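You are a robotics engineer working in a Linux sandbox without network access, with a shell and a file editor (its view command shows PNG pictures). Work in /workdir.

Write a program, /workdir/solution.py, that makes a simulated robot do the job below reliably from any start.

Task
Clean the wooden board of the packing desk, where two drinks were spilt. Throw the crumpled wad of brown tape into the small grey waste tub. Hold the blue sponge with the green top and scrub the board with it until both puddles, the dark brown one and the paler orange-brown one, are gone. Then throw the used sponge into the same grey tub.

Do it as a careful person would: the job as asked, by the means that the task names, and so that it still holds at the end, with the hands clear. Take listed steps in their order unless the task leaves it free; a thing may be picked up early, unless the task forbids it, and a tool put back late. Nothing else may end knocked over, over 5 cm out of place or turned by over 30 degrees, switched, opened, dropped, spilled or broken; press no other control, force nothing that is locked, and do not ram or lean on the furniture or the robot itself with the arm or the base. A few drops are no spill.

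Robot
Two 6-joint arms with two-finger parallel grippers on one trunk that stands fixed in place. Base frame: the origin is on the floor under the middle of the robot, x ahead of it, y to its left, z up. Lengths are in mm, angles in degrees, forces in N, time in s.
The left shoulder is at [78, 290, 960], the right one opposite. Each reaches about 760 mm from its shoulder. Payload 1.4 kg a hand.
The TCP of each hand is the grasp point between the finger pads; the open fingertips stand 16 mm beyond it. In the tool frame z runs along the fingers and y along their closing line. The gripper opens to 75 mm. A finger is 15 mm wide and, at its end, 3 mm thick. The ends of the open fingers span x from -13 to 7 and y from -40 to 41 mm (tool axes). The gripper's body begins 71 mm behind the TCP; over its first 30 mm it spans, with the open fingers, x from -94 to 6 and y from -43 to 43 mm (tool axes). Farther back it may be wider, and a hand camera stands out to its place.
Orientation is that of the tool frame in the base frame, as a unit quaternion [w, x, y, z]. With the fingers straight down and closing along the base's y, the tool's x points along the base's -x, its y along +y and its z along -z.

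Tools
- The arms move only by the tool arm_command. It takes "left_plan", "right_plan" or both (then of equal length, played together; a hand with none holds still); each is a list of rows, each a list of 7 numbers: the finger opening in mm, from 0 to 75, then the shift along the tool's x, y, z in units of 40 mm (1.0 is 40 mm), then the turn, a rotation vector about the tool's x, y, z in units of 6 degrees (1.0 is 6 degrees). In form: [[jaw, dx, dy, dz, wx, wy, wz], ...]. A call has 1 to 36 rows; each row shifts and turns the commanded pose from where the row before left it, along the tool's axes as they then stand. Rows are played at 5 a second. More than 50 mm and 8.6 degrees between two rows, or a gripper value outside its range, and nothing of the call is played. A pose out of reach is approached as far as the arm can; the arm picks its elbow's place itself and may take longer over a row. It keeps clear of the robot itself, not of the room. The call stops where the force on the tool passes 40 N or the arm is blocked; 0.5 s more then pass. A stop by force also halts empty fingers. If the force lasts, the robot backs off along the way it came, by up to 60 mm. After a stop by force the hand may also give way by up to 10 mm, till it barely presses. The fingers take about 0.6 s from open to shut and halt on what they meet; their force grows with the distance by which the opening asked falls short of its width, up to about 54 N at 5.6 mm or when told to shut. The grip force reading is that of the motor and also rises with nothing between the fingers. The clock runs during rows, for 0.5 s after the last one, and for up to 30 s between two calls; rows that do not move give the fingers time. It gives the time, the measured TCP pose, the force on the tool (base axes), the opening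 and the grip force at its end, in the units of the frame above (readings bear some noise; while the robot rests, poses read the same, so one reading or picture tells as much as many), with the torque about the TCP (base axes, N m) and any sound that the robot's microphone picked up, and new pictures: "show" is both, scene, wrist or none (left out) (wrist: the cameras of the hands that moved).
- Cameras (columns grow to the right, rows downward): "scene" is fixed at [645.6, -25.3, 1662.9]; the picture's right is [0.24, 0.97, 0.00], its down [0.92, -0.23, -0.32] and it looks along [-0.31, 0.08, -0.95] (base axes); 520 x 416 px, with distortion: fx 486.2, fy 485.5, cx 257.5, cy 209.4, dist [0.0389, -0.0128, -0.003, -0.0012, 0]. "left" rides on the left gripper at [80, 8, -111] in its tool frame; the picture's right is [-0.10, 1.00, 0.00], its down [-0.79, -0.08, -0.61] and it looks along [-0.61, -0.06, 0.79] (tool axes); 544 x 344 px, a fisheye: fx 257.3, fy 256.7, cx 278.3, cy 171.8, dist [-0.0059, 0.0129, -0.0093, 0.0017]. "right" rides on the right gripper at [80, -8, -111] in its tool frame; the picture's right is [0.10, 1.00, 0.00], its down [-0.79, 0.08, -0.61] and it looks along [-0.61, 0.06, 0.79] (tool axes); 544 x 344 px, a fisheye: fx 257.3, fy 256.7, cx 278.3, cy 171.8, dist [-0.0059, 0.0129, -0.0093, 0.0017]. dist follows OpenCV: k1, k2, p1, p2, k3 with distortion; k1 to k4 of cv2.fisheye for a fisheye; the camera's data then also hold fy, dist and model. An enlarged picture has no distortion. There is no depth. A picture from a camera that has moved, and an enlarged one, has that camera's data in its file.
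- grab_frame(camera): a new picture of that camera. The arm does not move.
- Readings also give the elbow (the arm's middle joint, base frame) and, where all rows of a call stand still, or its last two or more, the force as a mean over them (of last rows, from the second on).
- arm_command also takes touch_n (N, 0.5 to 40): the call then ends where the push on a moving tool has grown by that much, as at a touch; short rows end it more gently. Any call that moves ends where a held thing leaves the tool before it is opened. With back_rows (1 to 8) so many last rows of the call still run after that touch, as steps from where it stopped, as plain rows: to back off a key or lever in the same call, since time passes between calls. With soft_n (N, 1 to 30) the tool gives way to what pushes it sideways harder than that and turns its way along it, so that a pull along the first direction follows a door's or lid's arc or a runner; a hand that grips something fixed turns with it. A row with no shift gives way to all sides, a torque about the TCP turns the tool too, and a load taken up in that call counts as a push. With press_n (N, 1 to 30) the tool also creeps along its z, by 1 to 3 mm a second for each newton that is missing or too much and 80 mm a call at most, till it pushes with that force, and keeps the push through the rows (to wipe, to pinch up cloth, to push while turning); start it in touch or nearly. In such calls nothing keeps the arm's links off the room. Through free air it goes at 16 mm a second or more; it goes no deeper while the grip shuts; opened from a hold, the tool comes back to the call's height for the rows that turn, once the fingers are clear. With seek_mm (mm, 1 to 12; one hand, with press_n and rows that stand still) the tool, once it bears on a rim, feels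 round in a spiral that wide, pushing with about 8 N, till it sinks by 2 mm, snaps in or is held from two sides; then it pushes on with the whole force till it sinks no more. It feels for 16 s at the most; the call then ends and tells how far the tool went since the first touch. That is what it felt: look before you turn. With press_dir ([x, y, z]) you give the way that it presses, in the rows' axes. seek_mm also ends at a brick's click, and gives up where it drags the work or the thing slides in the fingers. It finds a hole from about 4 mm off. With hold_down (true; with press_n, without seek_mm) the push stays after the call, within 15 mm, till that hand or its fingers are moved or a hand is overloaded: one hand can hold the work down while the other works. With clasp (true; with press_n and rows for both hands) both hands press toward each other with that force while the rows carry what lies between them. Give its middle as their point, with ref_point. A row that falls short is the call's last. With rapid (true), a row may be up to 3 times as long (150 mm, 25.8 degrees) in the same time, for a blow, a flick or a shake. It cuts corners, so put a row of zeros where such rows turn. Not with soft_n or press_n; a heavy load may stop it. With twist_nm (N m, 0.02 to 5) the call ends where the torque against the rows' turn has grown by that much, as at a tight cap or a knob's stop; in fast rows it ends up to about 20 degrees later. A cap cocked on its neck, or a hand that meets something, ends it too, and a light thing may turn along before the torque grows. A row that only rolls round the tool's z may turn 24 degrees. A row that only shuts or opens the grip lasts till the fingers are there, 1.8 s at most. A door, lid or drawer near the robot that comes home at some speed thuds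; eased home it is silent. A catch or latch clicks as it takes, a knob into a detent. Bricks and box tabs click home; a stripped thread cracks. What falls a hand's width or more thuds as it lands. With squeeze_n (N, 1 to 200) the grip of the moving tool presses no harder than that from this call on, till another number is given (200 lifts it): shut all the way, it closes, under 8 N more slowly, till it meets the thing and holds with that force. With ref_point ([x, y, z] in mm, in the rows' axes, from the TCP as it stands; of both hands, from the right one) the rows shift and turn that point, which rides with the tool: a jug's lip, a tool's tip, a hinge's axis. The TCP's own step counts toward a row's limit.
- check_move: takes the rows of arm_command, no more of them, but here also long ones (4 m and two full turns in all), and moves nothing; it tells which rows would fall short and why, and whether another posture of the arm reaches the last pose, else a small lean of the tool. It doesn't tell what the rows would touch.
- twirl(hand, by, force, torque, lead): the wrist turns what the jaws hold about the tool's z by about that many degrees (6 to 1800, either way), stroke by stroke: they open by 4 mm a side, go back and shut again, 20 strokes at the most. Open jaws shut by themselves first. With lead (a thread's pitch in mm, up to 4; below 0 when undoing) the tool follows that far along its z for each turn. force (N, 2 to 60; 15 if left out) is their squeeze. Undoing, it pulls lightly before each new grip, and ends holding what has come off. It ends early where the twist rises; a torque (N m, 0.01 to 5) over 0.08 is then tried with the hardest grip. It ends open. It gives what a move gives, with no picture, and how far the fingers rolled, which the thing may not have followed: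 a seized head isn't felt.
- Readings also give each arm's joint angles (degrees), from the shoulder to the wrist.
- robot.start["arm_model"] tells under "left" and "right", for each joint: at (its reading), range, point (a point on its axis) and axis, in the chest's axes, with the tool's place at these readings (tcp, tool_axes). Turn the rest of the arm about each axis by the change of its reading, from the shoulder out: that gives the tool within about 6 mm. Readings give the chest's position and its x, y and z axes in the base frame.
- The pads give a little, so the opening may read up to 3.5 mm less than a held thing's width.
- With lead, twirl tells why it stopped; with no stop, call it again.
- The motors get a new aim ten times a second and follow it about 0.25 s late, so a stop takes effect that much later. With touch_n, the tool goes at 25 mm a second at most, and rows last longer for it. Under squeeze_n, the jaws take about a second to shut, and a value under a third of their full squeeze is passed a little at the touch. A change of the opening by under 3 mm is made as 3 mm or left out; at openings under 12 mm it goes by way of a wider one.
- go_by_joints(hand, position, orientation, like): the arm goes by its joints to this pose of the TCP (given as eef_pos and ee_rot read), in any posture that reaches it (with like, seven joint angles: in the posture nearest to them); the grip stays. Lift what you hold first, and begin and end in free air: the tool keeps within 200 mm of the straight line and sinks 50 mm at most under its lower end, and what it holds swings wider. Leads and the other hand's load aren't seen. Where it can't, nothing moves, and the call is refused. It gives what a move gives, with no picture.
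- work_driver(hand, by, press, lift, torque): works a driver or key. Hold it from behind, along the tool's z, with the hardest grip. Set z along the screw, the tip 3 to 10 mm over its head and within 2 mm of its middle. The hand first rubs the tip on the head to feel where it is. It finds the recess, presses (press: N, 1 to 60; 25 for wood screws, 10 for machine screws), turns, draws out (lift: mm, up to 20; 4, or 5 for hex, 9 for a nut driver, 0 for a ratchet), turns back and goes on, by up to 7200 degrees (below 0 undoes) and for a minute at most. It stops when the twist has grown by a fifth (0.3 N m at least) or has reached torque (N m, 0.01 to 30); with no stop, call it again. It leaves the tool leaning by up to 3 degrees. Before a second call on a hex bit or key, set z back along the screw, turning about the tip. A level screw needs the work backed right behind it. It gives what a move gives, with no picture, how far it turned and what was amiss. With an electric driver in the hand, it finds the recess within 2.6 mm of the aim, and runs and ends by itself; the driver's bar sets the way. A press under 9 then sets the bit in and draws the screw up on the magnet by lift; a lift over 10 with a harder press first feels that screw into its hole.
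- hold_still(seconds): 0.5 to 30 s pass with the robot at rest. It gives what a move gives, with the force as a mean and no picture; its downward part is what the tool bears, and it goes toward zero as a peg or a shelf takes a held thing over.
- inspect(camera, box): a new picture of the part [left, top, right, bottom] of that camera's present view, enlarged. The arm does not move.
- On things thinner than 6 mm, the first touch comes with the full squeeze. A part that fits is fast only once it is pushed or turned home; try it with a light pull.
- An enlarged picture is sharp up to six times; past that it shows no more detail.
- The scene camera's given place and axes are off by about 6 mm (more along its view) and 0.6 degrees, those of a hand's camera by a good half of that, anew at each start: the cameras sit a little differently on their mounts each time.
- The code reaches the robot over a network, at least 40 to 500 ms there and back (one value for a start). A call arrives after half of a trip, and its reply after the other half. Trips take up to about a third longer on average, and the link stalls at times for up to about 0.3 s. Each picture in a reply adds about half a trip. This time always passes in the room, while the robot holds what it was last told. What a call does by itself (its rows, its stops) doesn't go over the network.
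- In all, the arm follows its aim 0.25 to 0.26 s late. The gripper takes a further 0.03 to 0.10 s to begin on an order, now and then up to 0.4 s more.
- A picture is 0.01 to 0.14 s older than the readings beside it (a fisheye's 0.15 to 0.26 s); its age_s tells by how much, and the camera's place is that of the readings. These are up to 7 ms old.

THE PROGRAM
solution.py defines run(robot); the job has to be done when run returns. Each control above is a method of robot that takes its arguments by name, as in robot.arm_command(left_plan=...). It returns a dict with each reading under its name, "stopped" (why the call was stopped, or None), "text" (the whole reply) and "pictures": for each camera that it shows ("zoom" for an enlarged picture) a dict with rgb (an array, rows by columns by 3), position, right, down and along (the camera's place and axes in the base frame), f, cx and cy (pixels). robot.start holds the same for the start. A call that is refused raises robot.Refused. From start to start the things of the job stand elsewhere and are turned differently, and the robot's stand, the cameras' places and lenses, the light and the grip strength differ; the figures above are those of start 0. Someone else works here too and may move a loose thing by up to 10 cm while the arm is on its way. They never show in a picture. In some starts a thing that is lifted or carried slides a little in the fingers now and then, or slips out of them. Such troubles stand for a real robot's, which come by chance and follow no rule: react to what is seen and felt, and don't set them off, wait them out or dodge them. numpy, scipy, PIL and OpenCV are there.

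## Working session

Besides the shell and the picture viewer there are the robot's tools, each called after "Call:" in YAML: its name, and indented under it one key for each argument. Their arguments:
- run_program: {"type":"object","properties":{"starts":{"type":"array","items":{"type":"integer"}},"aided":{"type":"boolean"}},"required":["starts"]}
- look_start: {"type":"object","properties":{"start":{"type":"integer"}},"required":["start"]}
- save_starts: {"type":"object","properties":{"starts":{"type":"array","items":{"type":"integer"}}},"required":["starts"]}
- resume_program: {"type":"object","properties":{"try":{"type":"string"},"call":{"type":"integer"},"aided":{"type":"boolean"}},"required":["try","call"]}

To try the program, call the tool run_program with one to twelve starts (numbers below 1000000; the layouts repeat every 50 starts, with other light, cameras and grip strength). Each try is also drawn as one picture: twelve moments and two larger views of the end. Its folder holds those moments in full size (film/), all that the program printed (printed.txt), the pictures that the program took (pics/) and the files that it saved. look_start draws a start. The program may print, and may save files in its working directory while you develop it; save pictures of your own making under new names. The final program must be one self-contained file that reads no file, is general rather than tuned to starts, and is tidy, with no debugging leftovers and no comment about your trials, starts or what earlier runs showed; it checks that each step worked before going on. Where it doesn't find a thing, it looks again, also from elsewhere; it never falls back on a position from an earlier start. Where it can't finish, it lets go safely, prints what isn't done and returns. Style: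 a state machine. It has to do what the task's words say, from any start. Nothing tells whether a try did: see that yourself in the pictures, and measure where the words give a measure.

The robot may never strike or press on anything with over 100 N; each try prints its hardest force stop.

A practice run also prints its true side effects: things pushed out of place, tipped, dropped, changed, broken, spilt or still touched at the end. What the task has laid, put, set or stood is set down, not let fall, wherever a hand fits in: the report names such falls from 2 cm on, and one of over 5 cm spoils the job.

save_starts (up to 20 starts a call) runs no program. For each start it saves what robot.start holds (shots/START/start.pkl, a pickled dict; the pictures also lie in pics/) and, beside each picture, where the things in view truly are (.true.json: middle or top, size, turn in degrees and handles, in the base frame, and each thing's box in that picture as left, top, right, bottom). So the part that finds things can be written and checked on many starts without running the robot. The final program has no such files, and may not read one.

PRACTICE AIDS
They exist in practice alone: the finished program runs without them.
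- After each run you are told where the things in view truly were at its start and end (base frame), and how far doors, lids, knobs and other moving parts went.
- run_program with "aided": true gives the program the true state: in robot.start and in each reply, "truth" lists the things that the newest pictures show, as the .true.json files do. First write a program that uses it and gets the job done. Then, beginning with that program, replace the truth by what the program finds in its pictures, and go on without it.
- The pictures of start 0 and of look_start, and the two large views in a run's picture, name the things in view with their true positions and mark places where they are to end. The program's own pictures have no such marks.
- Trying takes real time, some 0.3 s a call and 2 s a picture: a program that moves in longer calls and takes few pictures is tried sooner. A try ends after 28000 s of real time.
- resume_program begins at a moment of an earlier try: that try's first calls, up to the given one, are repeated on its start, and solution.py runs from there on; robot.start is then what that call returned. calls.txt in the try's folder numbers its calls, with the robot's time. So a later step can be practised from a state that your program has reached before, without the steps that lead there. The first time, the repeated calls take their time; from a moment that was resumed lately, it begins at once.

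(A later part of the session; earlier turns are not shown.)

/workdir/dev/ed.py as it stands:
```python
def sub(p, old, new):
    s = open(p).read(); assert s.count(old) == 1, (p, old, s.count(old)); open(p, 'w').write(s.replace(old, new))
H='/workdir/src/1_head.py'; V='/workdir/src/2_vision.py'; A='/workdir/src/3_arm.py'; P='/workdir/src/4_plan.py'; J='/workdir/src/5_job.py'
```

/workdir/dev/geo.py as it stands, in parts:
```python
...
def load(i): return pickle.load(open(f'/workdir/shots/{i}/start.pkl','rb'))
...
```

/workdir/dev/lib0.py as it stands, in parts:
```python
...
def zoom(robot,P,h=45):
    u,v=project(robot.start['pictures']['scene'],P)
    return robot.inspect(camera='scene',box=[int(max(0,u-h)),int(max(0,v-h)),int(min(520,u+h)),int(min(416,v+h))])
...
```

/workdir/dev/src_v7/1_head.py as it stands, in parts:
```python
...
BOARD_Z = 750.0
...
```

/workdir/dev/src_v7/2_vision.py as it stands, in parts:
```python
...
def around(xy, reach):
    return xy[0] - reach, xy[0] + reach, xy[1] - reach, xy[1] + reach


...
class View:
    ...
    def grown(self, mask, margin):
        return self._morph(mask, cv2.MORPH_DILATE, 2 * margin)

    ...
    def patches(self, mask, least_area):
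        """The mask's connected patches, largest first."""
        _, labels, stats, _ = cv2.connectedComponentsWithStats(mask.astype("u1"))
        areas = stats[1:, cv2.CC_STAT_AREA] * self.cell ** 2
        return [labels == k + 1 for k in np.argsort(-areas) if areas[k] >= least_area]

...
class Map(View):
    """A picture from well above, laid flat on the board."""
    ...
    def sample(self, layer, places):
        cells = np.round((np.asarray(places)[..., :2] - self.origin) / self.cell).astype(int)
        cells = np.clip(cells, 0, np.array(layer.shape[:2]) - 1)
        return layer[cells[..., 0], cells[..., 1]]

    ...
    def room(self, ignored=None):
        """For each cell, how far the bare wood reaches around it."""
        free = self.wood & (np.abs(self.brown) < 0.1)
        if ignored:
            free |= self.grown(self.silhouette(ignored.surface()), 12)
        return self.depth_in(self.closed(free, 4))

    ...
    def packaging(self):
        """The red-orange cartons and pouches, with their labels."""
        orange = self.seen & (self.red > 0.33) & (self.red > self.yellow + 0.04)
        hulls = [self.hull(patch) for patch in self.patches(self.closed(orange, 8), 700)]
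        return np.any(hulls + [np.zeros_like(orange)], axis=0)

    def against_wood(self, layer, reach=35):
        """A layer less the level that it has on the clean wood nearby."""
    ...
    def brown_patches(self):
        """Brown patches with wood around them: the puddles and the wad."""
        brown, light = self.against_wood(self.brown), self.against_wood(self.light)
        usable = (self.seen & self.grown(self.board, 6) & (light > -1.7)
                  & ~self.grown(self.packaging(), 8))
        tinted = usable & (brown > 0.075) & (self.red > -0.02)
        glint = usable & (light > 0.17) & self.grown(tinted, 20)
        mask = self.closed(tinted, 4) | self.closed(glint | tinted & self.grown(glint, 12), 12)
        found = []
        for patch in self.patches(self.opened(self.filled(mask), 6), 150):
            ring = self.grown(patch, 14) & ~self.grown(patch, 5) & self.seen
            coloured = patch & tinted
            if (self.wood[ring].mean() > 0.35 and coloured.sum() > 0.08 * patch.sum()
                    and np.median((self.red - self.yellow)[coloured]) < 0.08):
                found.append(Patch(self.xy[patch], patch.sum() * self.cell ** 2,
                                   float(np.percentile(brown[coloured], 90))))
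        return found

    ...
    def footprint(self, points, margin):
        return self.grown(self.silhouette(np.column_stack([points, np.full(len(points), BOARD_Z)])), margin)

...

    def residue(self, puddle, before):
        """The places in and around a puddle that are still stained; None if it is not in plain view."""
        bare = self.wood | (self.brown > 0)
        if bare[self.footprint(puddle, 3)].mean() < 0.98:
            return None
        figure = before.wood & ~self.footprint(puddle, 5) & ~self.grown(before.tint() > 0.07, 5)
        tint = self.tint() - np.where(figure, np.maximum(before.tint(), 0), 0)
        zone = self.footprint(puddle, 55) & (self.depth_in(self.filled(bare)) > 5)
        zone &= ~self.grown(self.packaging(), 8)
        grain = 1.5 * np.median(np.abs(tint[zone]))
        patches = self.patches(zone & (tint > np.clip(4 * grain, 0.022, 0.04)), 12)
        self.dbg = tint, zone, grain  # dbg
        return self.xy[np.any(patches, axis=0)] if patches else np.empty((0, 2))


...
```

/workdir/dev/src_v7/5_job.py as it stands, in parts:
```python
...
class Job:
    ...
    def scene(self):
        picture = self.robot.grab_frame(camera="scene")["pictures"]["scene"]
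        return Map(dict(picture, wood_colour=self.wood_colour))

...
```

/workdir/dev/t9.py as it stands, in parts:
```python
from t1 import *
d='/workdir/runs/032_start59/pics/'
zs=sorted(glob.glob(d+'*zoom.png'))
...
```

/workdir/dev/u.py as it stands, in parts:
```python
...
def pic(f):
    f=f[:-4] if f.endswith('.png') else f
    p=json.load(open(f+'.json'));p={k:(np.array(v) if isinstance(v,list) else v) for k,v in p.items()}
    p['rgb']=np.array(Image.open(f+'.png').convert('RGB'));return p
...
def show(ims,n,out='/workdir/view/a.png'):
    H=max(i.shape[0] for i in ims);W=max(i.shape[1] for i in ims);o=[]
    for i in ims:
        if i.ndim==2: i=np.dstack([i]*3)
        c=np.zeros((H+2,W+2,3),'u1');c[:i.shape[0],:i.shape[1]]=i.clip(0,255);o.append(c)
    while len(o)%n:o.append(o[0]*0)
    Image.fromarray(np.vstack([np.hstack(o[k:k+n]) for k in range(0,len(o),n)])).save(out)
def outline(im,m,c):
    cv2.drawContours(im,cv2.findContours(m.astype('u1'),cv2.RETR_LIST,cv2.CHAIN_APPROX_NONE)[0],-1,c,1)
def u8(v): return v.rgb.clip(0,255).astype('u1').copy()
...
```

```bash
cd /workdir/dev; cat > t17.py <<'E'
exec(open('/workdir/dev/u.py').read())
import re,pickle
from multiprocessing import Pool
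def zoom_centre(p):
    d=p['along']+p['right']*(p['rgb'].shape[1]/2-p['cx'])/p['f']+p['down']*(p['rgb'].shape[0]/2-p['cy'])/p['f']
    return (p['position']+d*(BOARD_Z-p['position'][2])/d[2])[:2]
def job(d):
    out=[]
    try:
        v=Map(pic(d+'/pics/000_scene.png')); wc=v.wood_colour
        sc=sorted(glob.glob(d+'/pics/*scene.png'))
        v=Map(dict(pic(sc[1]),wood_colour=wc))
        P=[p.points for p in v.brown_patches() if p.area>1700 and np.linalg.norm(p.xy-[60,-300])<730]
        zs=[(f,pic(f)) for f in sorted(glob.glob(d+'/pics/*zoom.png'))]
        for pud in P:
            c=pud.mean(0)
            Z=[(f,p) for f,p in zs if np.linalg.norm(zoom_centre(p)-c)<8]
            if len(Z)<2: continue
            out.append((os.path.basename(d),pud,wc,[f for f,_ in Z]))
    except Exception as e: print(d,e)
    return out
if __name__=='__main__':
    ds=[d for d in sorted(glob.glob('/workdir/runs/*')) if int(os.path.basename(d)[:3])>=int(sys.argv[1]) and os.path.exists(d+'/log.txt')]
    R=sum(Pool(os.cpu_count()).map(job,ds),[]); pickle.dump(R,open('zooms.pkl','wb')); print(len(R),os.cpu_count())
E
time python3 t17.py 18; ls ../runs | cut -c1-3 | uniq -c | tr '\n' ' '
```

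```text
/workdir/runs/033_start61 [Errno 2] No such file or directory: '/workdir/runs/033_start61/pics/000_scene.json'
92 2
      1 003       1 004       1 005       1 006       1 007       1 008       1 009       1 010       1 011       1 012       1 013       1 014       1 015       1 016       1 017       8 018       1 019       1 020       1 021       6 022       1 023       1 024       1 025       8 026      12 027      12 028       1 029      12 030       2 031      12 032       1 033 
real	0m28.713s
user	0m39.238s
sys	0m2.602s
```

```bash
cd /workdir/dev; cat > t18.py <<'E'
exec(open('/workdir/dev/u.py').read())
import pickle
R=pickle.load(open('zooms.pkl','rb')); a,b=int(sys.argv[1]),int(sys.argv[2])
ims=[]
for name,pud,wc,Z in R[a:b]:
    x=Map(dict(pic(Z[-1]),wood_colour=wc),around(pud.mean(0),110),1.0)
    w=cv2.GaussianBlur(x.against_wood(x.red+x.yellow,60).astype('f4'),(0,0),1.0)
    g=(100+1500*w).clip(0,255).astype('u1')[20:200,20:200]; g=np.dstack([g]*3).copy()
    cv2.putText(g,name[:3]+'/'+name[9:],(2,12),0,0.4,(255,255,0),1)
    ims.append(g)
show(ims,10)
E
python3 t18.py 0 92
```

```text
(no output)
```

View /workdir/view/a.png

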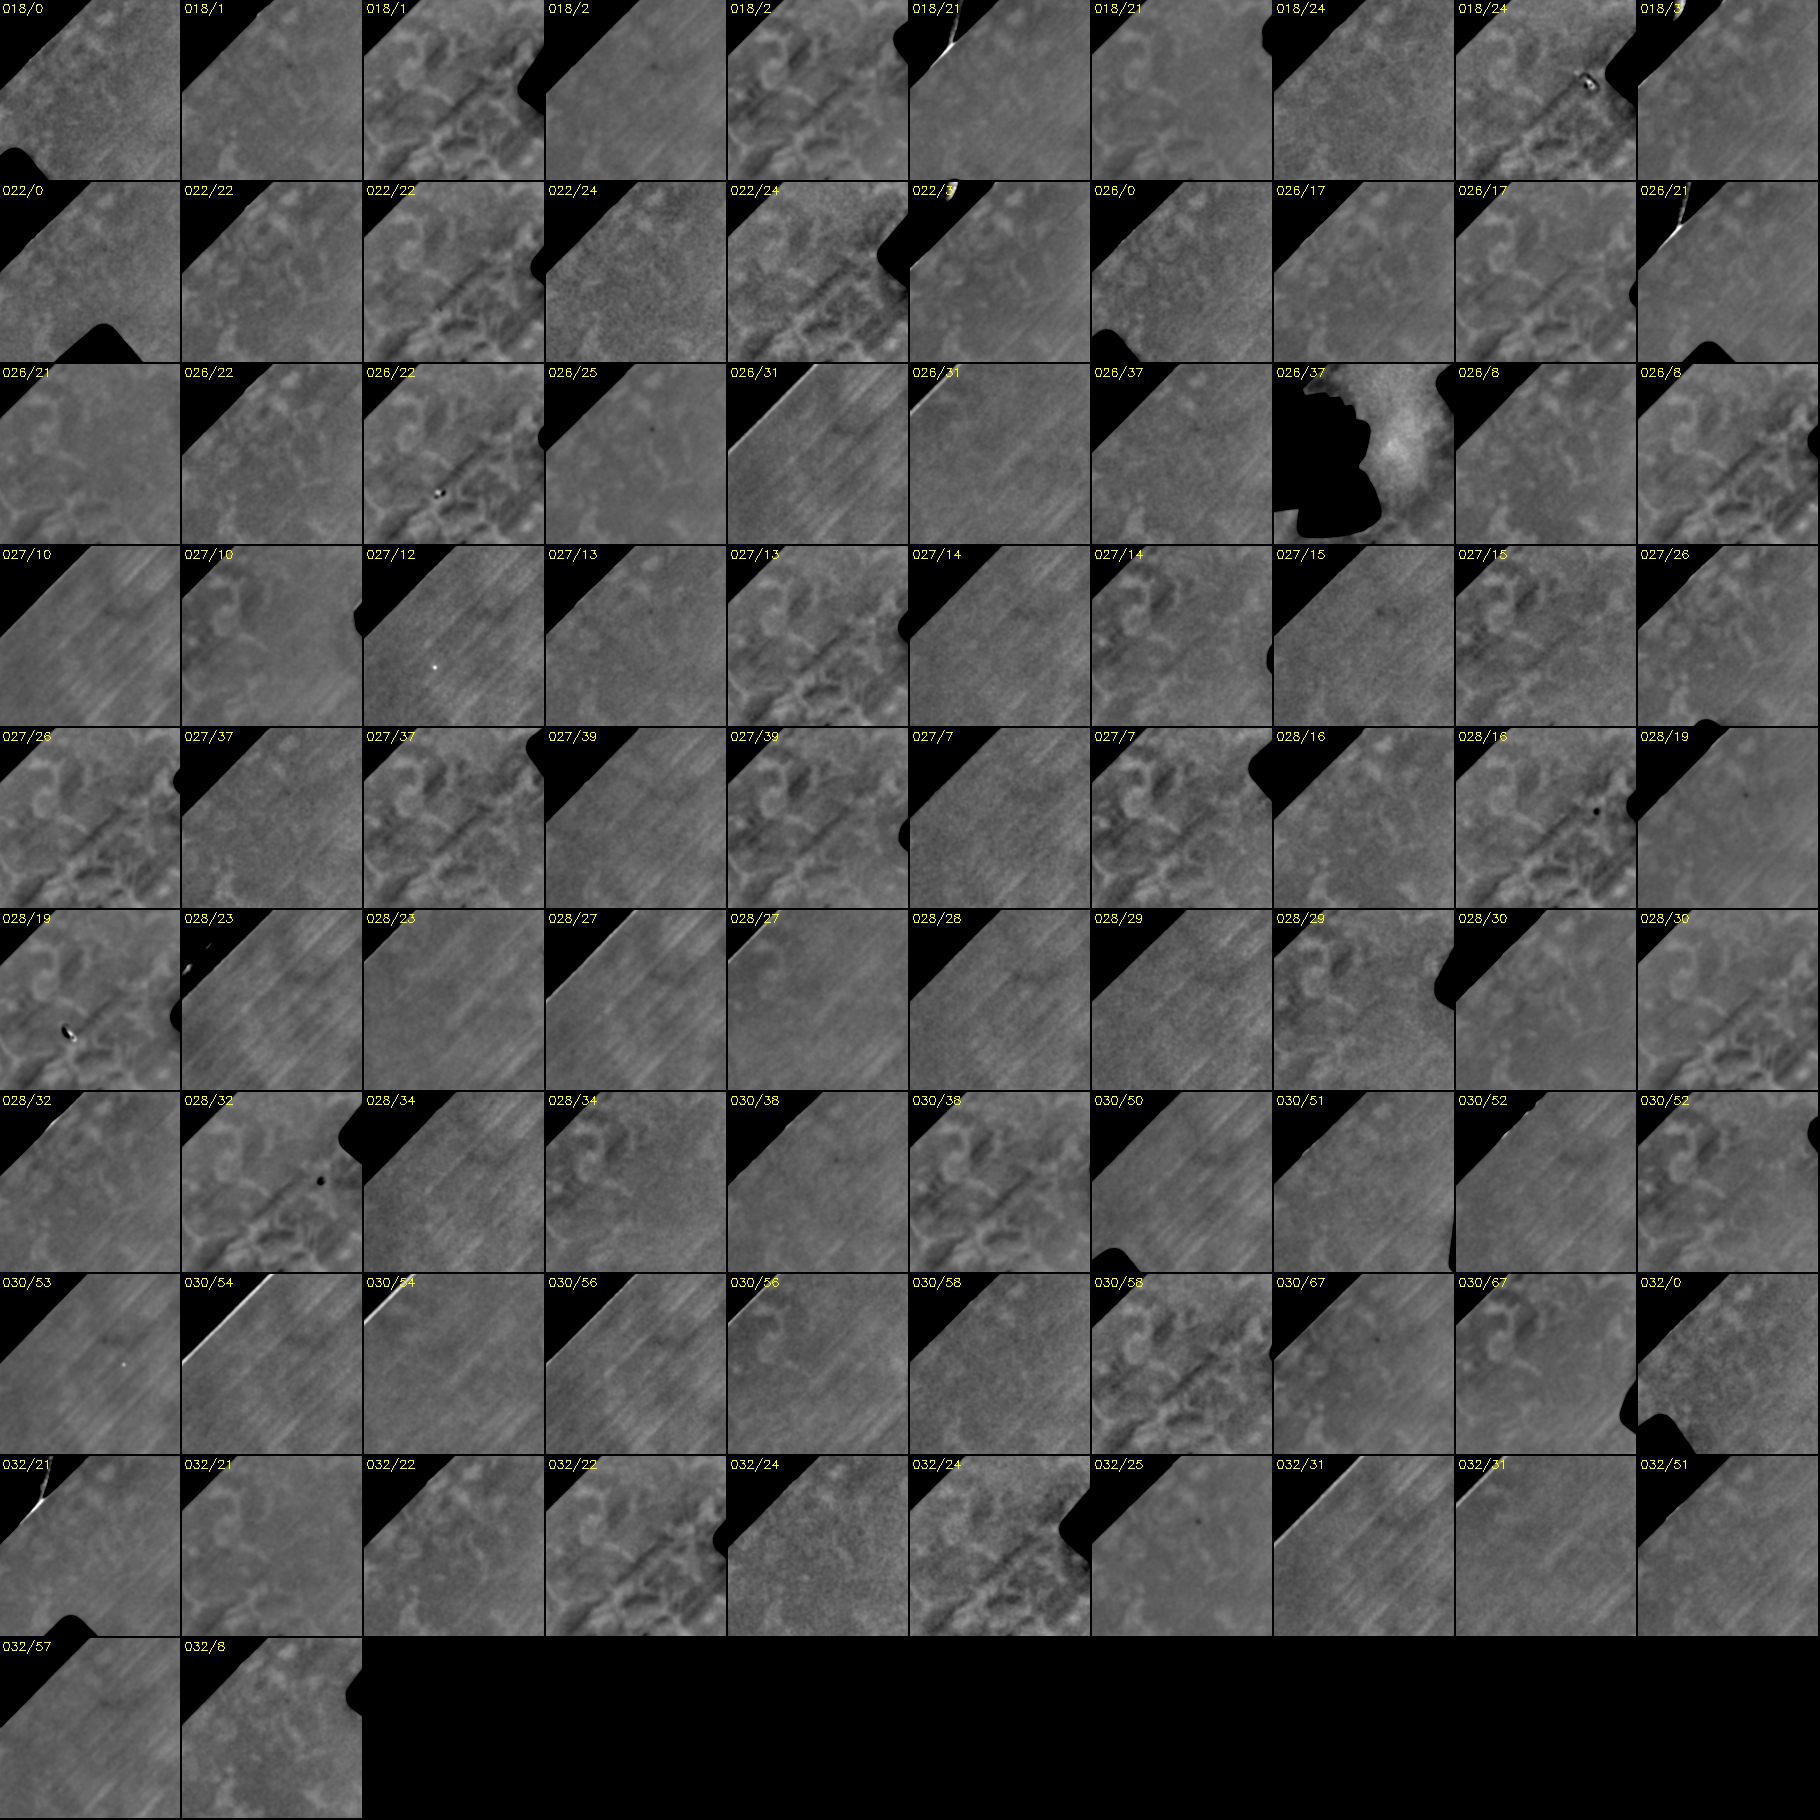

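```bash
cd /workdir/dev; cat > t19.py <<'E'
exec(open('/workdir/dev/u.py').read())
import pickle
R=pickle.load(open('zooms.pkl','rb'))
ims=[];im2=[]
for k in (8,22,32,48,50,61,70):
    name,pud,wc,Z=R[k]
    x=Map(dict(pic(Z[-1]),wood_colour=wc),around(pud.mean(0),60),0.5)
    g=u8(x); outline(g,x.footprint(pud,0),(255,0,0)); cv2.putText(g,name,(2,12),0,0.4,(255,255,0),1)
    ims.append(g)
    x=Map(dict(pic(Z[0]),wood_colour=wc),around(pud.mean(0),60),0.5); im2.append(u8(x))
show(ims+im2,7)
E
python3 t19.py
```

```text
(no output)
```

View /workdir/view/a.png

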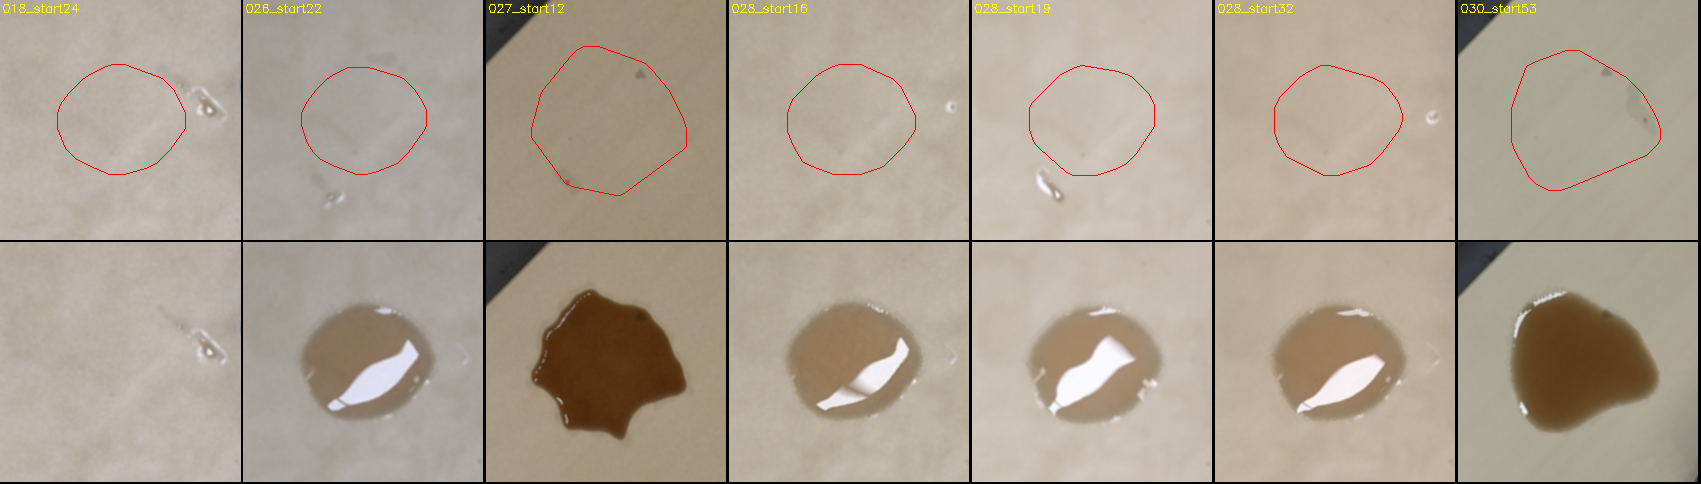

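```bash
cd /workdir/dev; cat > t20.py <<'E'
exec(open('/workdir/dev/u.py').read())
import pickle
from scipy.ndimage import median_filter
R=pickle.load(open('zooms.pkl','rb'))
def detail(layer):
    s=cv2.GaussianBlur(layer.astype('f4'),(0,0),1.0)
    q=np.clip(128+250*(s-np.median(s)),0,255).astype('u1')
    return s-np.median(s)-(cv2.medianBlur(q,25).astype('f4')-128)/250
ims=[]
for name,pud,wc,Z in R[int(sys.argv[1]):int(sys.argv[2])]:
    x=Map(dict(pic(Z[-1]),wood_colour=wc),around(pud.mean(0),110),1.0)
    w=detail(x.light)
    g=(128+1500*w).clip(0,255).astype('u1')[20:200,20:200]; g=np.dstack([g]*3).copy()
    cv2.putText(g,name[:3]+'/'+name[9:],(2,12),0,0.4,(255,255,0),1)
    ims.append(g)
show(ims,10)
E
python3 t20.py 20 92
```

```text
(no output)
```

View /workdir/view/a.png

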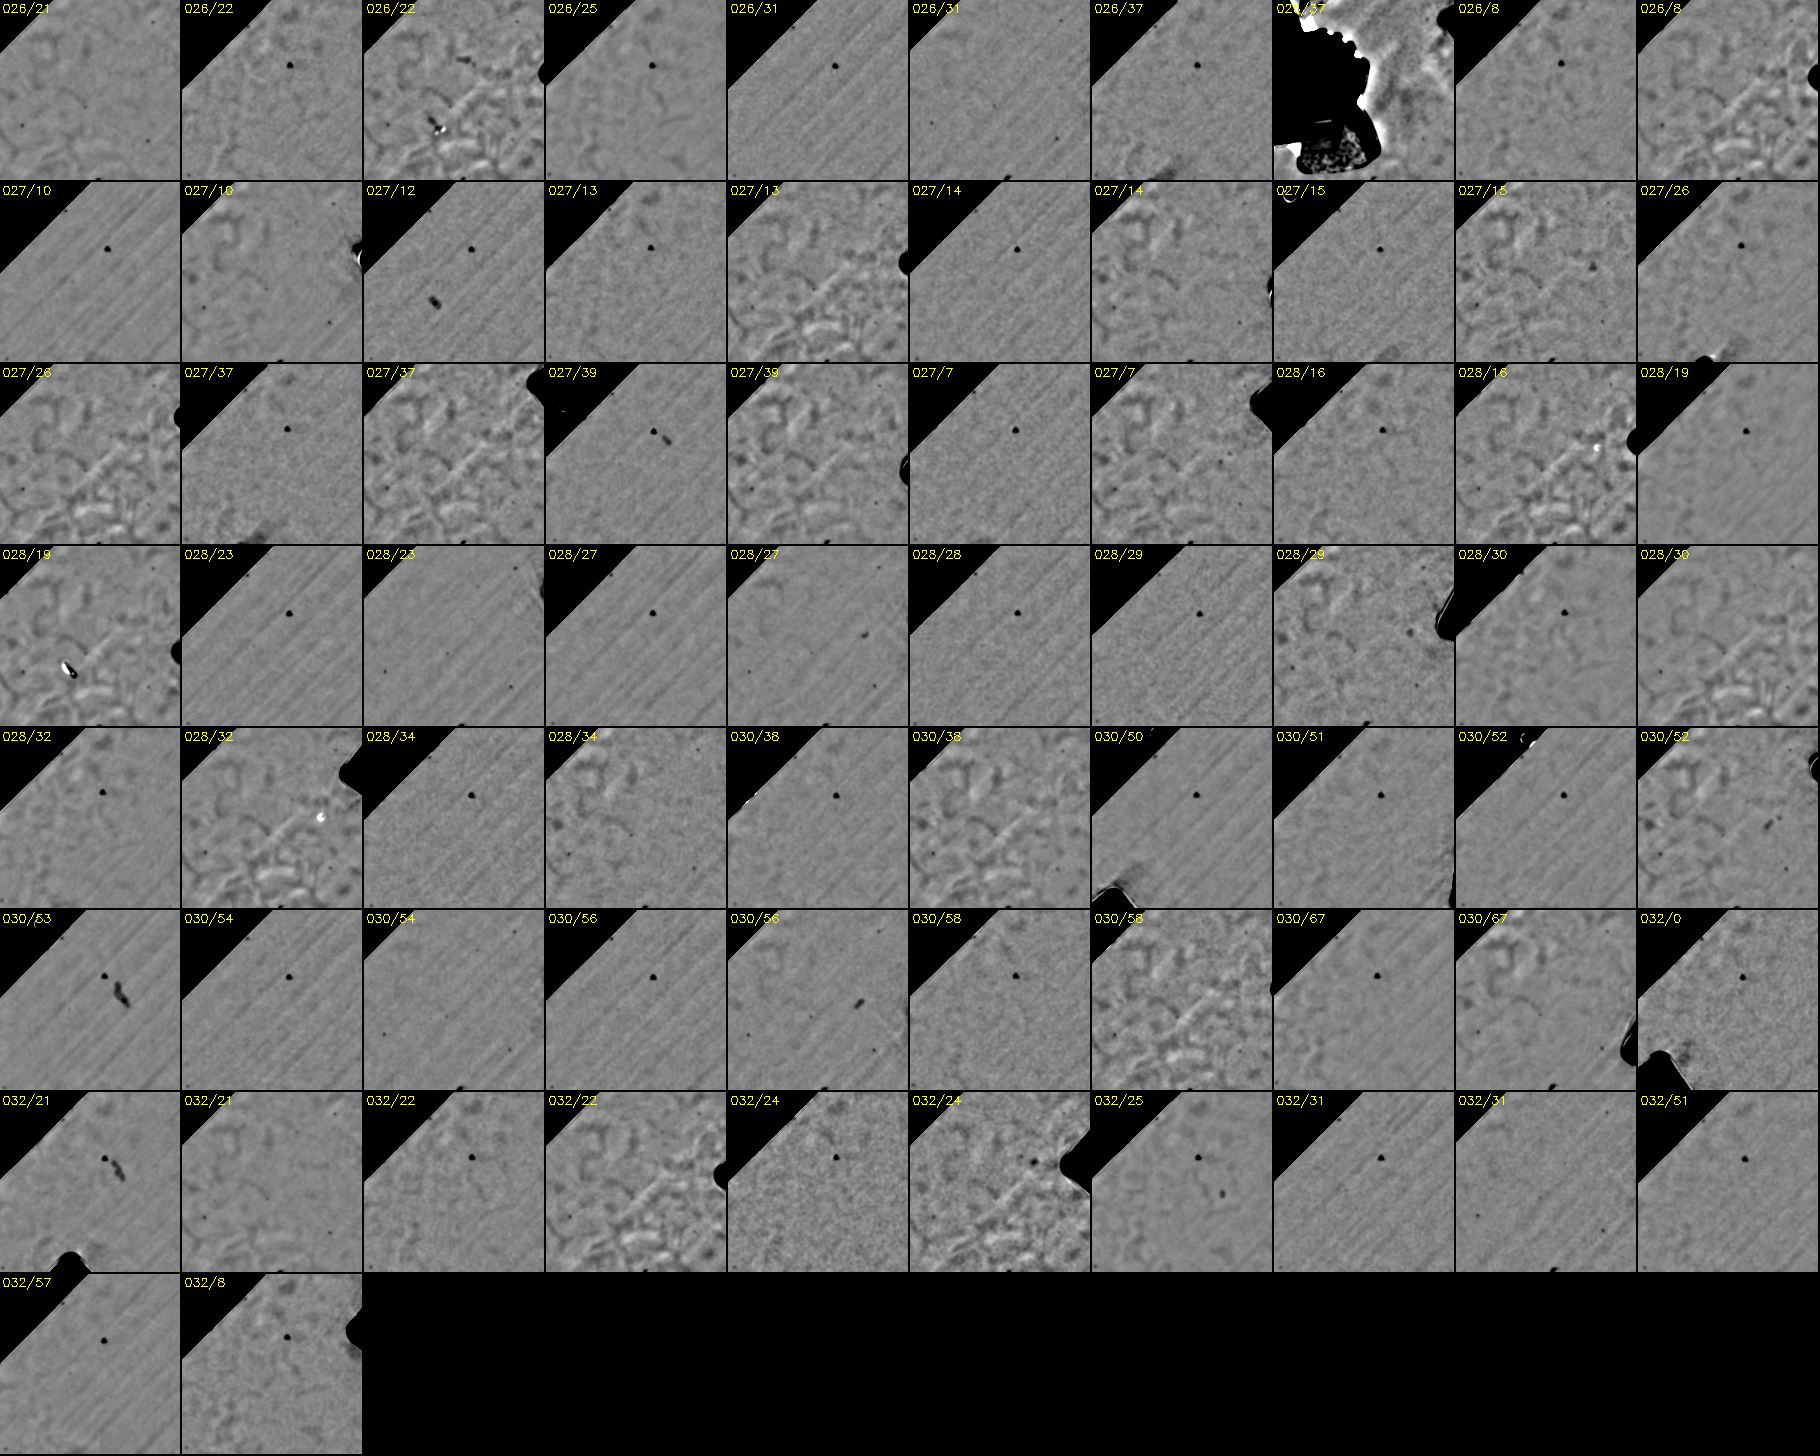

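```bash
cd /workdir/dev; cat > e40.py <<'E'
from ed import *
sub(V,'''        free = self.wood & (np.abs(self.brown) < 0.1)
''','''        free = self.wood & (self.brown < 0.1)
''')
sub(V,'''    def residue(self, puddle, before):
        """The places in and around a puddle that are still stained; None if it is not in plain view."""
''','''    def flecks(self, contrast):
        """Small spots that are darker or lighter than what is around them, as wet ones are."""
        light = cv2.GaussianBlur(self.rgb[..., 1], (0, 0), 1.0)
        level = cv2.medianBlur(light.round().astype("u1"), 25)
        return np.abs(light - level) > contrast * level

    def residue(self, puddle, before, fussy):
        """The places in and around a puddle that are stained or, if fussy, wet; None if it is hidden."""
''')
sub(V,'''        self.dbg = tint''','''        if fussy:
            wet = zone & self.flecks(0.04) & ~(figure & self.grown(before.flecks(0.025), 2))
            patches += self.patches(wet, 35)
            self.wet = wet  # dbg
        self.dbg = tint''')
E
python3 e40.py; cat > t21.py <<'E'
exec(open('/workdir/dev/u.py').read())
import pickle
from multiprocessing import Pool
R=pickle.load(open('zooms.pkl','rb'))
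d='/workdir/runs/032_start59/pics/'
v=Map(pic(d+'000_scene.png')); P=[p.points for p in v.brown_patches() if p.area>1700]; pud=max(P,key=lambda p:p[:,0].mean())
R.append(('032_start59',pud,v.wood_colour,[d+f+'_zoom.png' for f in ('090','159','185','197')]))
def job(r):
    name,pud,wc,Z=r
    if name<'022': return []
    M=[Map(dict(pic(f),wood_colour=wc),around(pud.mean(0),110),1.0) for f in Z]
    out=[]
    for f,x in list(zip(Z,M))[1:]:
        r0=x.residue(pud,M[0],False)
        if r0 is None or len(r0): continue
        r1=x.residue(pud,M[0],True)
        areas=[int(p.sum()) for p in x.patches(x.wet,15)]
        im=u8(x)
        if len(r1):
            for p in x.patches(x.wet,35): outline(im,x.grown(p,3),(255,0,0))
            cv2.putText(im,name[:3]+'/'+name[9:]+' '+f[-12:-9]+str(areas[:2]),(2,12),0,0.4,(0,0,255),1)
        out.append((name,areas,im if len(r1) else None))
    return out
if __name__=='__main__':
    O=sum(Pool(2).map(job,R),[])
    print(len(O),sorted(a[0] for _,a,_ in O if a))
    show([im for _,_,im in O if im is not None],8)
E
python3 t21.py
```

```text
225 [15, 17, 17, 17, 17, 17, 17, 18, 19, 20, 20, 23, 23, 24, 25, 26, 26, 26, 27, 27, 27, 27, 27, 27, 28, 28, 28, 28, 28, 28, 28, 29, 29, 29, 29, 29, 29, 29, 29, 29, 29, 29, 29, 29, 29, 29, 29, 29, 29, 29, 29, 29, 29, 29, 29, 29, 29, 29, 30, 30, 30, 30, 30, 30, 30, 30, 30, 30, 30, 30, 30, 30, 30, 30, 30, 30, 30, 30, 30, 30, 30, 31, 31, 31, 31, 31, 31, 31, 31, 31, 31, 31, 31, 31, 31, 31, 31, 31, 31, 31, 31, 31, 31, 31, 31, 31, 31, 31, 31, 31, 31, 31, 31, 32, 32, 32, 32, 32, 32, 32, 32, 32, 32, 32, 32, 32, 32, 32, 33, 33, 33, 33, 33, 33, 33, 33, 33, 33, 33, 34, 34, 34, 34, 35, 36, 36, 38, 50, 51, 54, 65, 68, 76, 84, 88, 89, 156, 157, 168, 174]
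```

View /workdir/view/a.png

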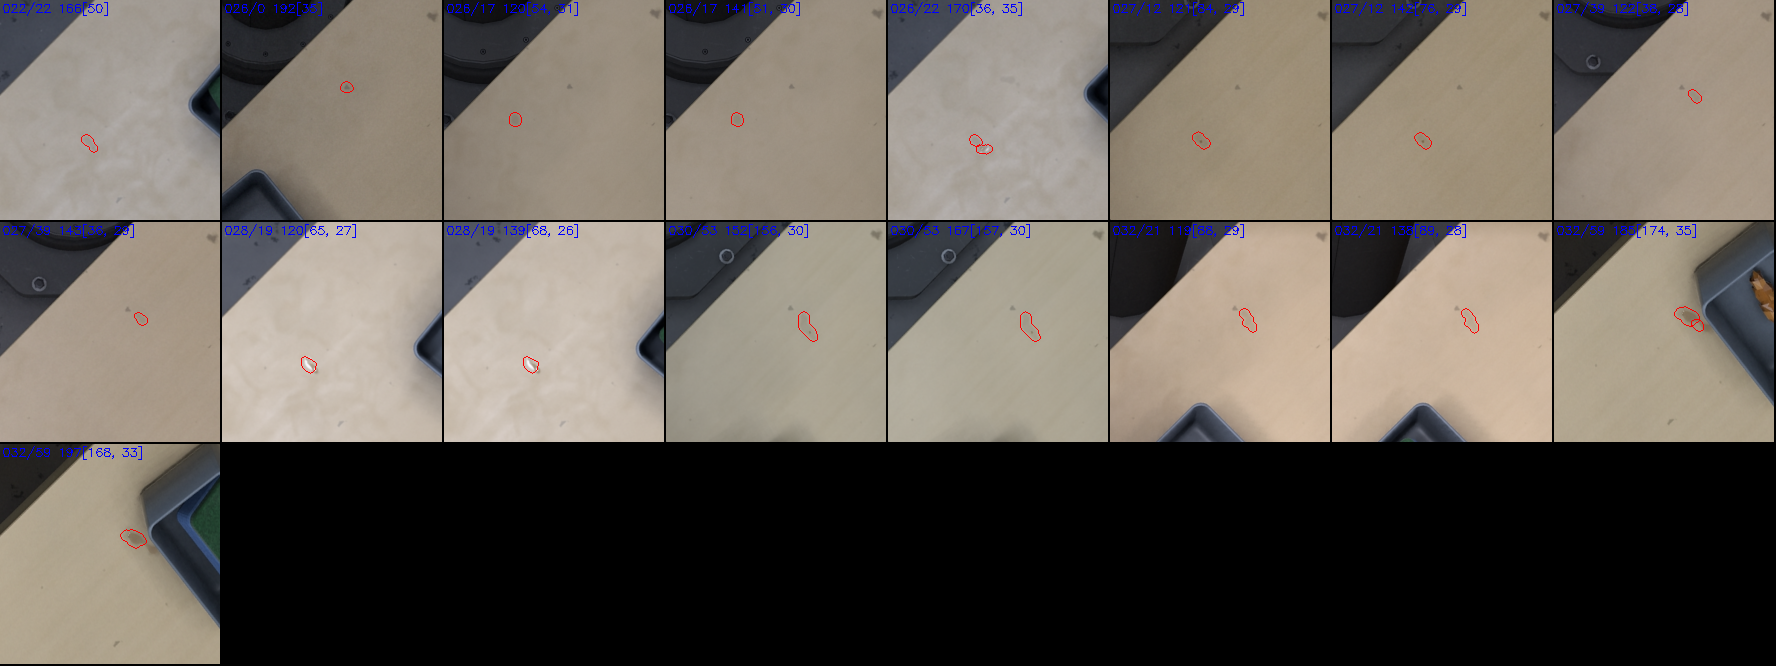

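```bash
cd /workdir/dev; cat > e41.py <<'E'
from ed import *
sub(V,'''    def residue(self, puddle, before, fussy):
        """The places in and around a puddle that are stained or, if fussy, wet; None if it is hidden."""
''','''    def residue(self, puddle, before):
        """The places in and around a puddle that are still stained or wet; None if it is not in plain view."""
''')
sub(V,'''        if fussy:
            wet = zone & self.flecks(0.04) & ~(figure & self.grown(before.flecks(0.025), 2))
            patches += self.patches(wet, 35)
            self.wet = wet  # dbg
''','''        patches += self.patches(zone & self.flecks(0.04) & ~(figure & self.grown(before.flecks(0.025), 2)), 42)
''')
E
python3 e41.py; cat > t22.py <<'E'
exec(open('/workdir/dev/u.py').read())
d='/workdir/runs/032_start60/pics/'
v0=Map(pic(d+'000_scene.png')); f=sorted(glob.glob(d+'*scene.png'))[1]
v=Map(dict(pic(f),wood_colour=v0.wood_colour))
a=u8(v); outline(a,v.board,(0,255,0)); outline(a,v.packaging(),(0,0,255)); b=u8(v); outline(b,v.wood,(0,255,255))
for p in v.brown_patches(): print(p.xy,p.area,p.strength)
print(v.wood_colour)
for xy in [(370,100),(375,105),(380,90)]: print([round(float(v.sample(l,np.array(xy))),2) for l in (v.red,v.yellow,v.light,v.brown)], v.sample(v.rgb,np.array(xy)))
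show([a,b],2)
E
python3 t22.py
```

```text
[ 576.77 -102.87] 2270.25 0.24752938747406006
[469.74 -33.08] 949.5 0.7220842242240906
[367.79 117.31] 162.0 0.6661768555641174
[0.1  0.15 5.16]
[-0.0, -0.14, 0.06, -0.14] [199.07 180.32 178.19]
[0.12, 0.13, -0.42, 0.13] [139.51 110.95  83.02]
[-0.0, -0.15, 0.07, -0.15] [202.38 183.52 182.88]
```

View /workdir/view/a.png

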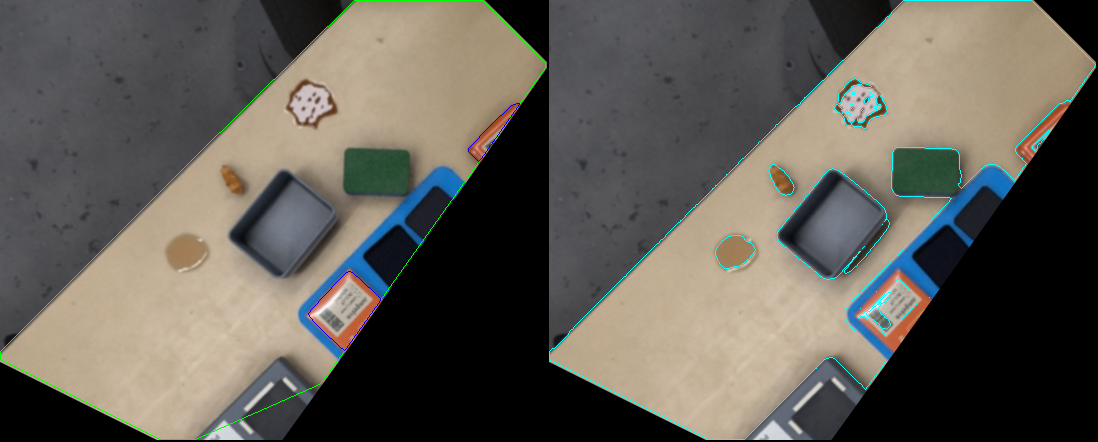

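```bash
cd /workdir/dev; cat > t23.py <<'E'
exec(open('/workdir/dev/u.py').read())
from multiprocessing import Pool
import pickle
def job(d):
    sc=sorted(glob.glob(d+'/pics/*scene.png'))
    out=[]
    if not os.path.exists(d+'/pics/000_scene.json') or len(sc)<2 and 'runs' in d: return out
    v0=Map(pic(sc[0]))
    for f in sc[:2]:
        v=Map(dict(pic(f),wood_colour=v0.wood_colour))
        out.append((f,[(tuple(np.round(p.xy)),round(p.area),round(p.strength,2)) for p in v.brown_patches() if np.linalg.norm(p.xy-[60,-300])<730]))
    return out
if __name__=='__main__':
    ds=sorted(glob.glob('/workdir/shots/*'))+[d for d in sorted(glob.glob('/workdir/runs/*')) if os.path.basename(d)>='026']
    R=dict(sum(Pool(2).map(job,ds),[])); pickle.dump(R,open(sys.argv[1],'wb'))
    if len(sys.argv)>2:
        O=pickle.load(open(sys.argv[2],'rb'))
        for f in R:
            if f not in O: continue
            a,b=O[f],R[f]
            if len(a)!=len(b) or any(abs(x[1]-y[1])>0.15*x[1] for x,y in zip(a,b)): print(f[9:],'\n   ',[(int(x[0][0]),int(x[0][1]),x[1]) for x in a],'\n   ',[(int(x[0][0]),int(x[0][1]),x[1]) for x in b])
    print(len(R),'with <2 puddles',[f[9:] for f in R if sum(x[1]>1700 for x in R[f])<2 and '000_scene' not in f])
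E
time python3 t23.py a.pkl; cat > e42.py <<'E'
from ed import *
sub(V,'''        glint = usable & (light > 0.17) & self.grown(tinted, 20)
''','''        glint = usable & ((light > 0.17) | (light > -0.08) & (brown < -0.08)) & self.grown(tinted, 20)
''')
E
python3 e42.py; python3 t23.py b.pkl a.pkl
```

```text
156 with <2 puddles ['runs/026_start25/pics/004_scene.png', 'runs/028_start33/pics/004_scene.png', 'runs/032_start25/pics/004_scene.png', 'runs/032_start60/pics/004_scene.png']
runs/028_start33/pics/004_scene.png 
    [(572, -170, 3242), (428, -102, 1017), (320, 2, 196)] 
    [(348, 14, 3404), (572, -170, 3242), (428, -102, 1017)]
runs/032_start60/pics/000_scene.png 
    [(577, -103, 2336), (470, -33, 968), (368, 116, 187)] 
    [(355, 86, 3532), (577, -103, 2342), (470, -33, 968)]
runs/032_start60/pics/004_scene.png 
    [(577, -103, 2270), (470, -33, 950), (368, 117, 162)] 
    [(356, 86, 3512), (577, -103, 2295), (470, -33, 950)]
156 with <2 puddles ['runs/026_start25/pics/004_scene.png', 'runs/032_start25/pics/004_scene.png']
real	0m26.515s
user	0m48.482s
sys	0m1.648s
```

```bash
cd /workdir/dev; grep -h "survey\|search\|residue\| down \[" ../runs/032_start25/log.txt | cut -c1-220 | head -12; cat > t22.py <<'E'
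exec(open('/workdir/dev/u.py').read())
d='/workdir/runs/032_start25/pics/'
v0=Map(pic(d+'000_scene.png')); f=sorted(glob.glob(d+'*scene.png'))[1]
v=Map(dict(pic(f),wood_colour=v0.wood_colour))
a=u8(v); 
for p in v.brown_patches(): print(p.xy,p.area,p.strength)
b=(128+600*v.against_wood(v.brown)).clip(0,255).astype('u1');c=(128+400*v.against_wood(v.light)).clip(0,255).astype('u1')
show([a,b,c],3)
E
python3 t22.py
```

```text
#0 t0 p0 STATE survey 
#3 t7 p1 survey Box([553.2  -4.6] yaw -46 foot 750.0) Box([367.4 141.6] yaw -52 foot 750.0) Box([504.9 -91.7] yaw 9 foot 750.0) <[358.9  16.2] [ 580.3 -178. ]> |r [ 265.1 -439.9  999. ] [-30.2  11.6  -0.3] w74.9 F[-3.2  
#29 t54 p6 STATE survey 
#32 t57 p8 survey Box([553.   -2.9] yaw -46 foot 750.0) Box([368.2 142.4] yaw -50 foot 750.0) None <[358.9  16.2] [ 580.3 -178. ]> |r [ 266.3 -440.3  999.9] [-30.2  12.2  -0.2] w0.0 F[-3.3  4.  -3.8]
#56 t104 p11 STATE survey 
#60 t111 p13 survey Box([552.9  -3.1] yaw -46 foot 750.0) Box([368.6 156.3] yaw 50 foot 750.0) None <[358.9  16.2] [ 580.3 -178. ]> |l [ 297.3  391.  1028.2] [20.5 18.   0.4] w0.4 F[ 0.6 -0.9  0.4]
#85 t149 p20 down [358.9  16.2] Pose([361.8  21.4 782.4] [-3.4 46.   2.6]) 10 [28.  75.6] |r [345.8  26.3 778.4] [-2.9 41.6  3.6] w31.0 F[-2.9 -1.7  6.9] T:sponge[357.  23. 767.]
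#103 t204 p23 down [ 580.3 -178. ] Pose([ 565.7 -174.8  782.4] [13.2 46.   2.6]) 12 [62.5 69.1] |r [ 555.9 -177.4  779.4] [12.9 43.   2.4] w31.0 F[-3.  -0.3  7.4] T:sponge[ 566. -175.  767.]
#116 t248 p25 residue [358.9  16.2] 64 [364.3 -18.2] |r [ 577.6 -177.6  868.4] [13.5 45.4  0.3] w30.6 F[-5.2 -1.5  0. ] T:sponge[ 589. -176.  850.]
#118 t253 p26 residue [ 580.3 -178. ] 0  |r [355.3 154.4 870.8] [56.5 46.3  0. ] w30.6 F[-5.2 -7.8  0.5] T:sponge[367. 161. 853.]
#126 t263 p28 down [364.3 -18.2] Pose([362.3 -14.2 782.4] [12.8 46.   2.6]) 12 [40.4 73.8] |r [345.9 -15.1 781.3] [13.3 41.8  3.2] w30.6 F[-2.8 -1.   6. ] T:sponge[358. -15. 767.]
#139 t316 p30 residue [358.9  16.2] 0  |r [ 578.3 -178.5  868.5] [13.  46.1  0.1] w30.6 F[-7.1 -1.2 -0.5] T:sponge[ 591. -176.  850.]
[358.95  16.18] 3435.75 0.6903595924377441
[ 574.13 -185.08] 1338.75 0.2183304876089096
[504.8  -93.28] 969.75 0.6056292653083801
```

View /workdir/view/a.png

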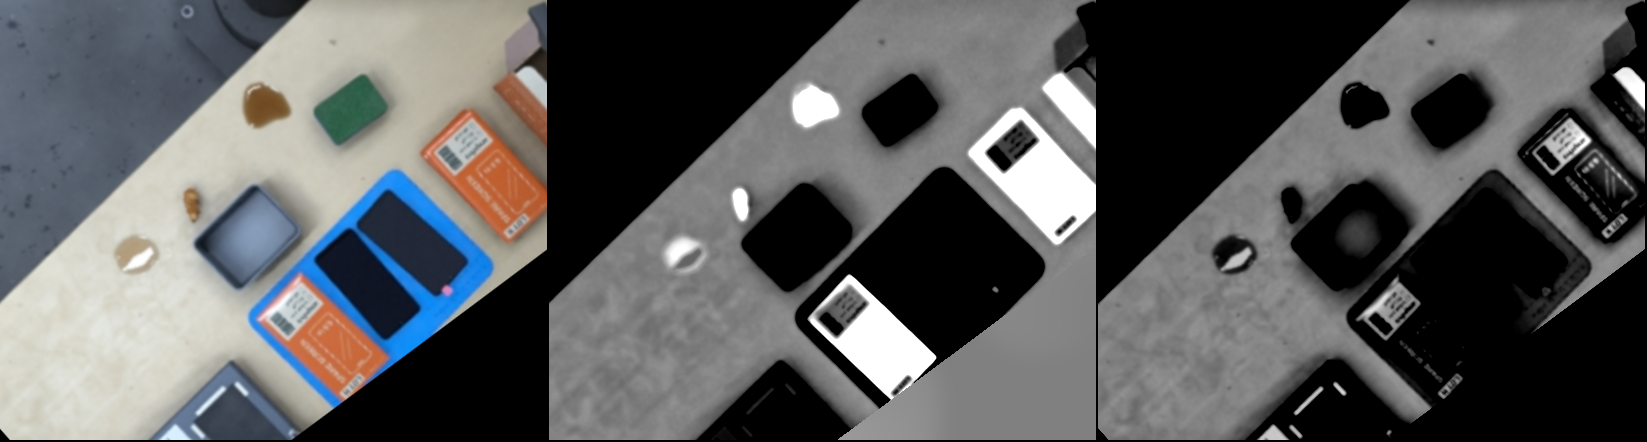

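```bash
cd /workdir/dev; sed -i 's/((light > 0.17) | (light > -0.08)/((light > 0.11) | (light > -0.08)/' ../src/2_vision.py; python3 t23.py c.pkl b.pkl; python3 - <<'E'
import pickle,numpy as np
R=pickle.load(open('c.pkl','rb'))
A=sorted(x[1] for f in R for x in R[f] if '000_scene' not in f); print(A)
print(sorted((x[1],x[2]) for f in R for x in R[f] if x[1]<1700 and x[2]<0.45))
E
```

```text
shots/29/pics/000_scene.png 
    [(423, 93, 3807), (646, -93, 2192), (481, -35, 979)] 
    [(423, 93, 3807), (643, -96, 2556), (481, -35, 979)]
runs/026_start25/pics/004_scene.png 
    [(359, 16, 3436), (574, -185, 1339), (505, -93, 970)] 
    [(359, 16, 3436), (581, -178, 2272), (505, -93, 970)]
runs/028_start29/pics/000_scene.png 
    [(423, 93, 3807), (646, -93, 2192), (481, -35, 979)] 
    [(423, 93, 3807), (643, -96, 2556), (481, -35, 979)]
runs/032_start25/pics/004_scene.png 
    [(359, 16, 3436), (574, -185, 1339), (505, -93, 970)] 
    [(359, 16, 3436), (581, -178, 2272), (505, -93, 970)]
156 with <2 puddles []
[950, 952, 952, 958, 958, 958, 961, 963, 968, 968, 968, 970, 970, 972, 979, 981, 983, 986, 986, 986, 992, 997, 997, 1001, 1010, 1012, 1015, 1017, 1019, 1022, 1022, 1022, 1024, 1026, 1028, 1030, 1033, 1035, 1035, 1037, 1037, 1040, 1042, 1044, 1046, 1046, 1048, 1051, 1055, 1064, 1064, 1069, 1069, 1076, 1082, 1112, 1168, 1179, 2272, 2272, 2308, 2324, 2380, 2432, 2450, 2462, 2500, 2502, 2502, 2506, 2511, 2511, 2529, 2531, 2531, 2576, 2578, 2583, 2599, 2601, 2603, 2608, 2624, 2626, 2628, 2635, 2637, 2642, 2644, 2668, 2673, 2700, 2704, 2725, 2776, 2788, 2804, 2806, 2808, 2826, 2992, 3042, 3046, 3103, 3150, 3177, 3177, 3200, 3204, 3206, 3242, 3278, 3278, 3305, 3339, 3350, 3362, 3368, 3380, 3418, 3418, 3418, 3422, 3436, 3436, 3463, 3465, 3467, 3481, 3481, 3492, 3492, 3514, 3524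, 3528, 3530, 3530, 3548, 3553, 3562, 3598, 3647, 3672, 3672, 3681, 3683, 3688, 3706, 3710, 3730, 3751, 3784, 3789, 3789, 3800, 3820, 3820, 3830, 3830, 3838, 3845, 3870, 3872, 3884, 3890, 3895, 3906, 3913, 3915, 3928, 3964, 3974, 4025, 4046]
[(938, 0.42), (938, 0.42), (938, 0.42), (952, 0.44), (952, 0.44)]
```

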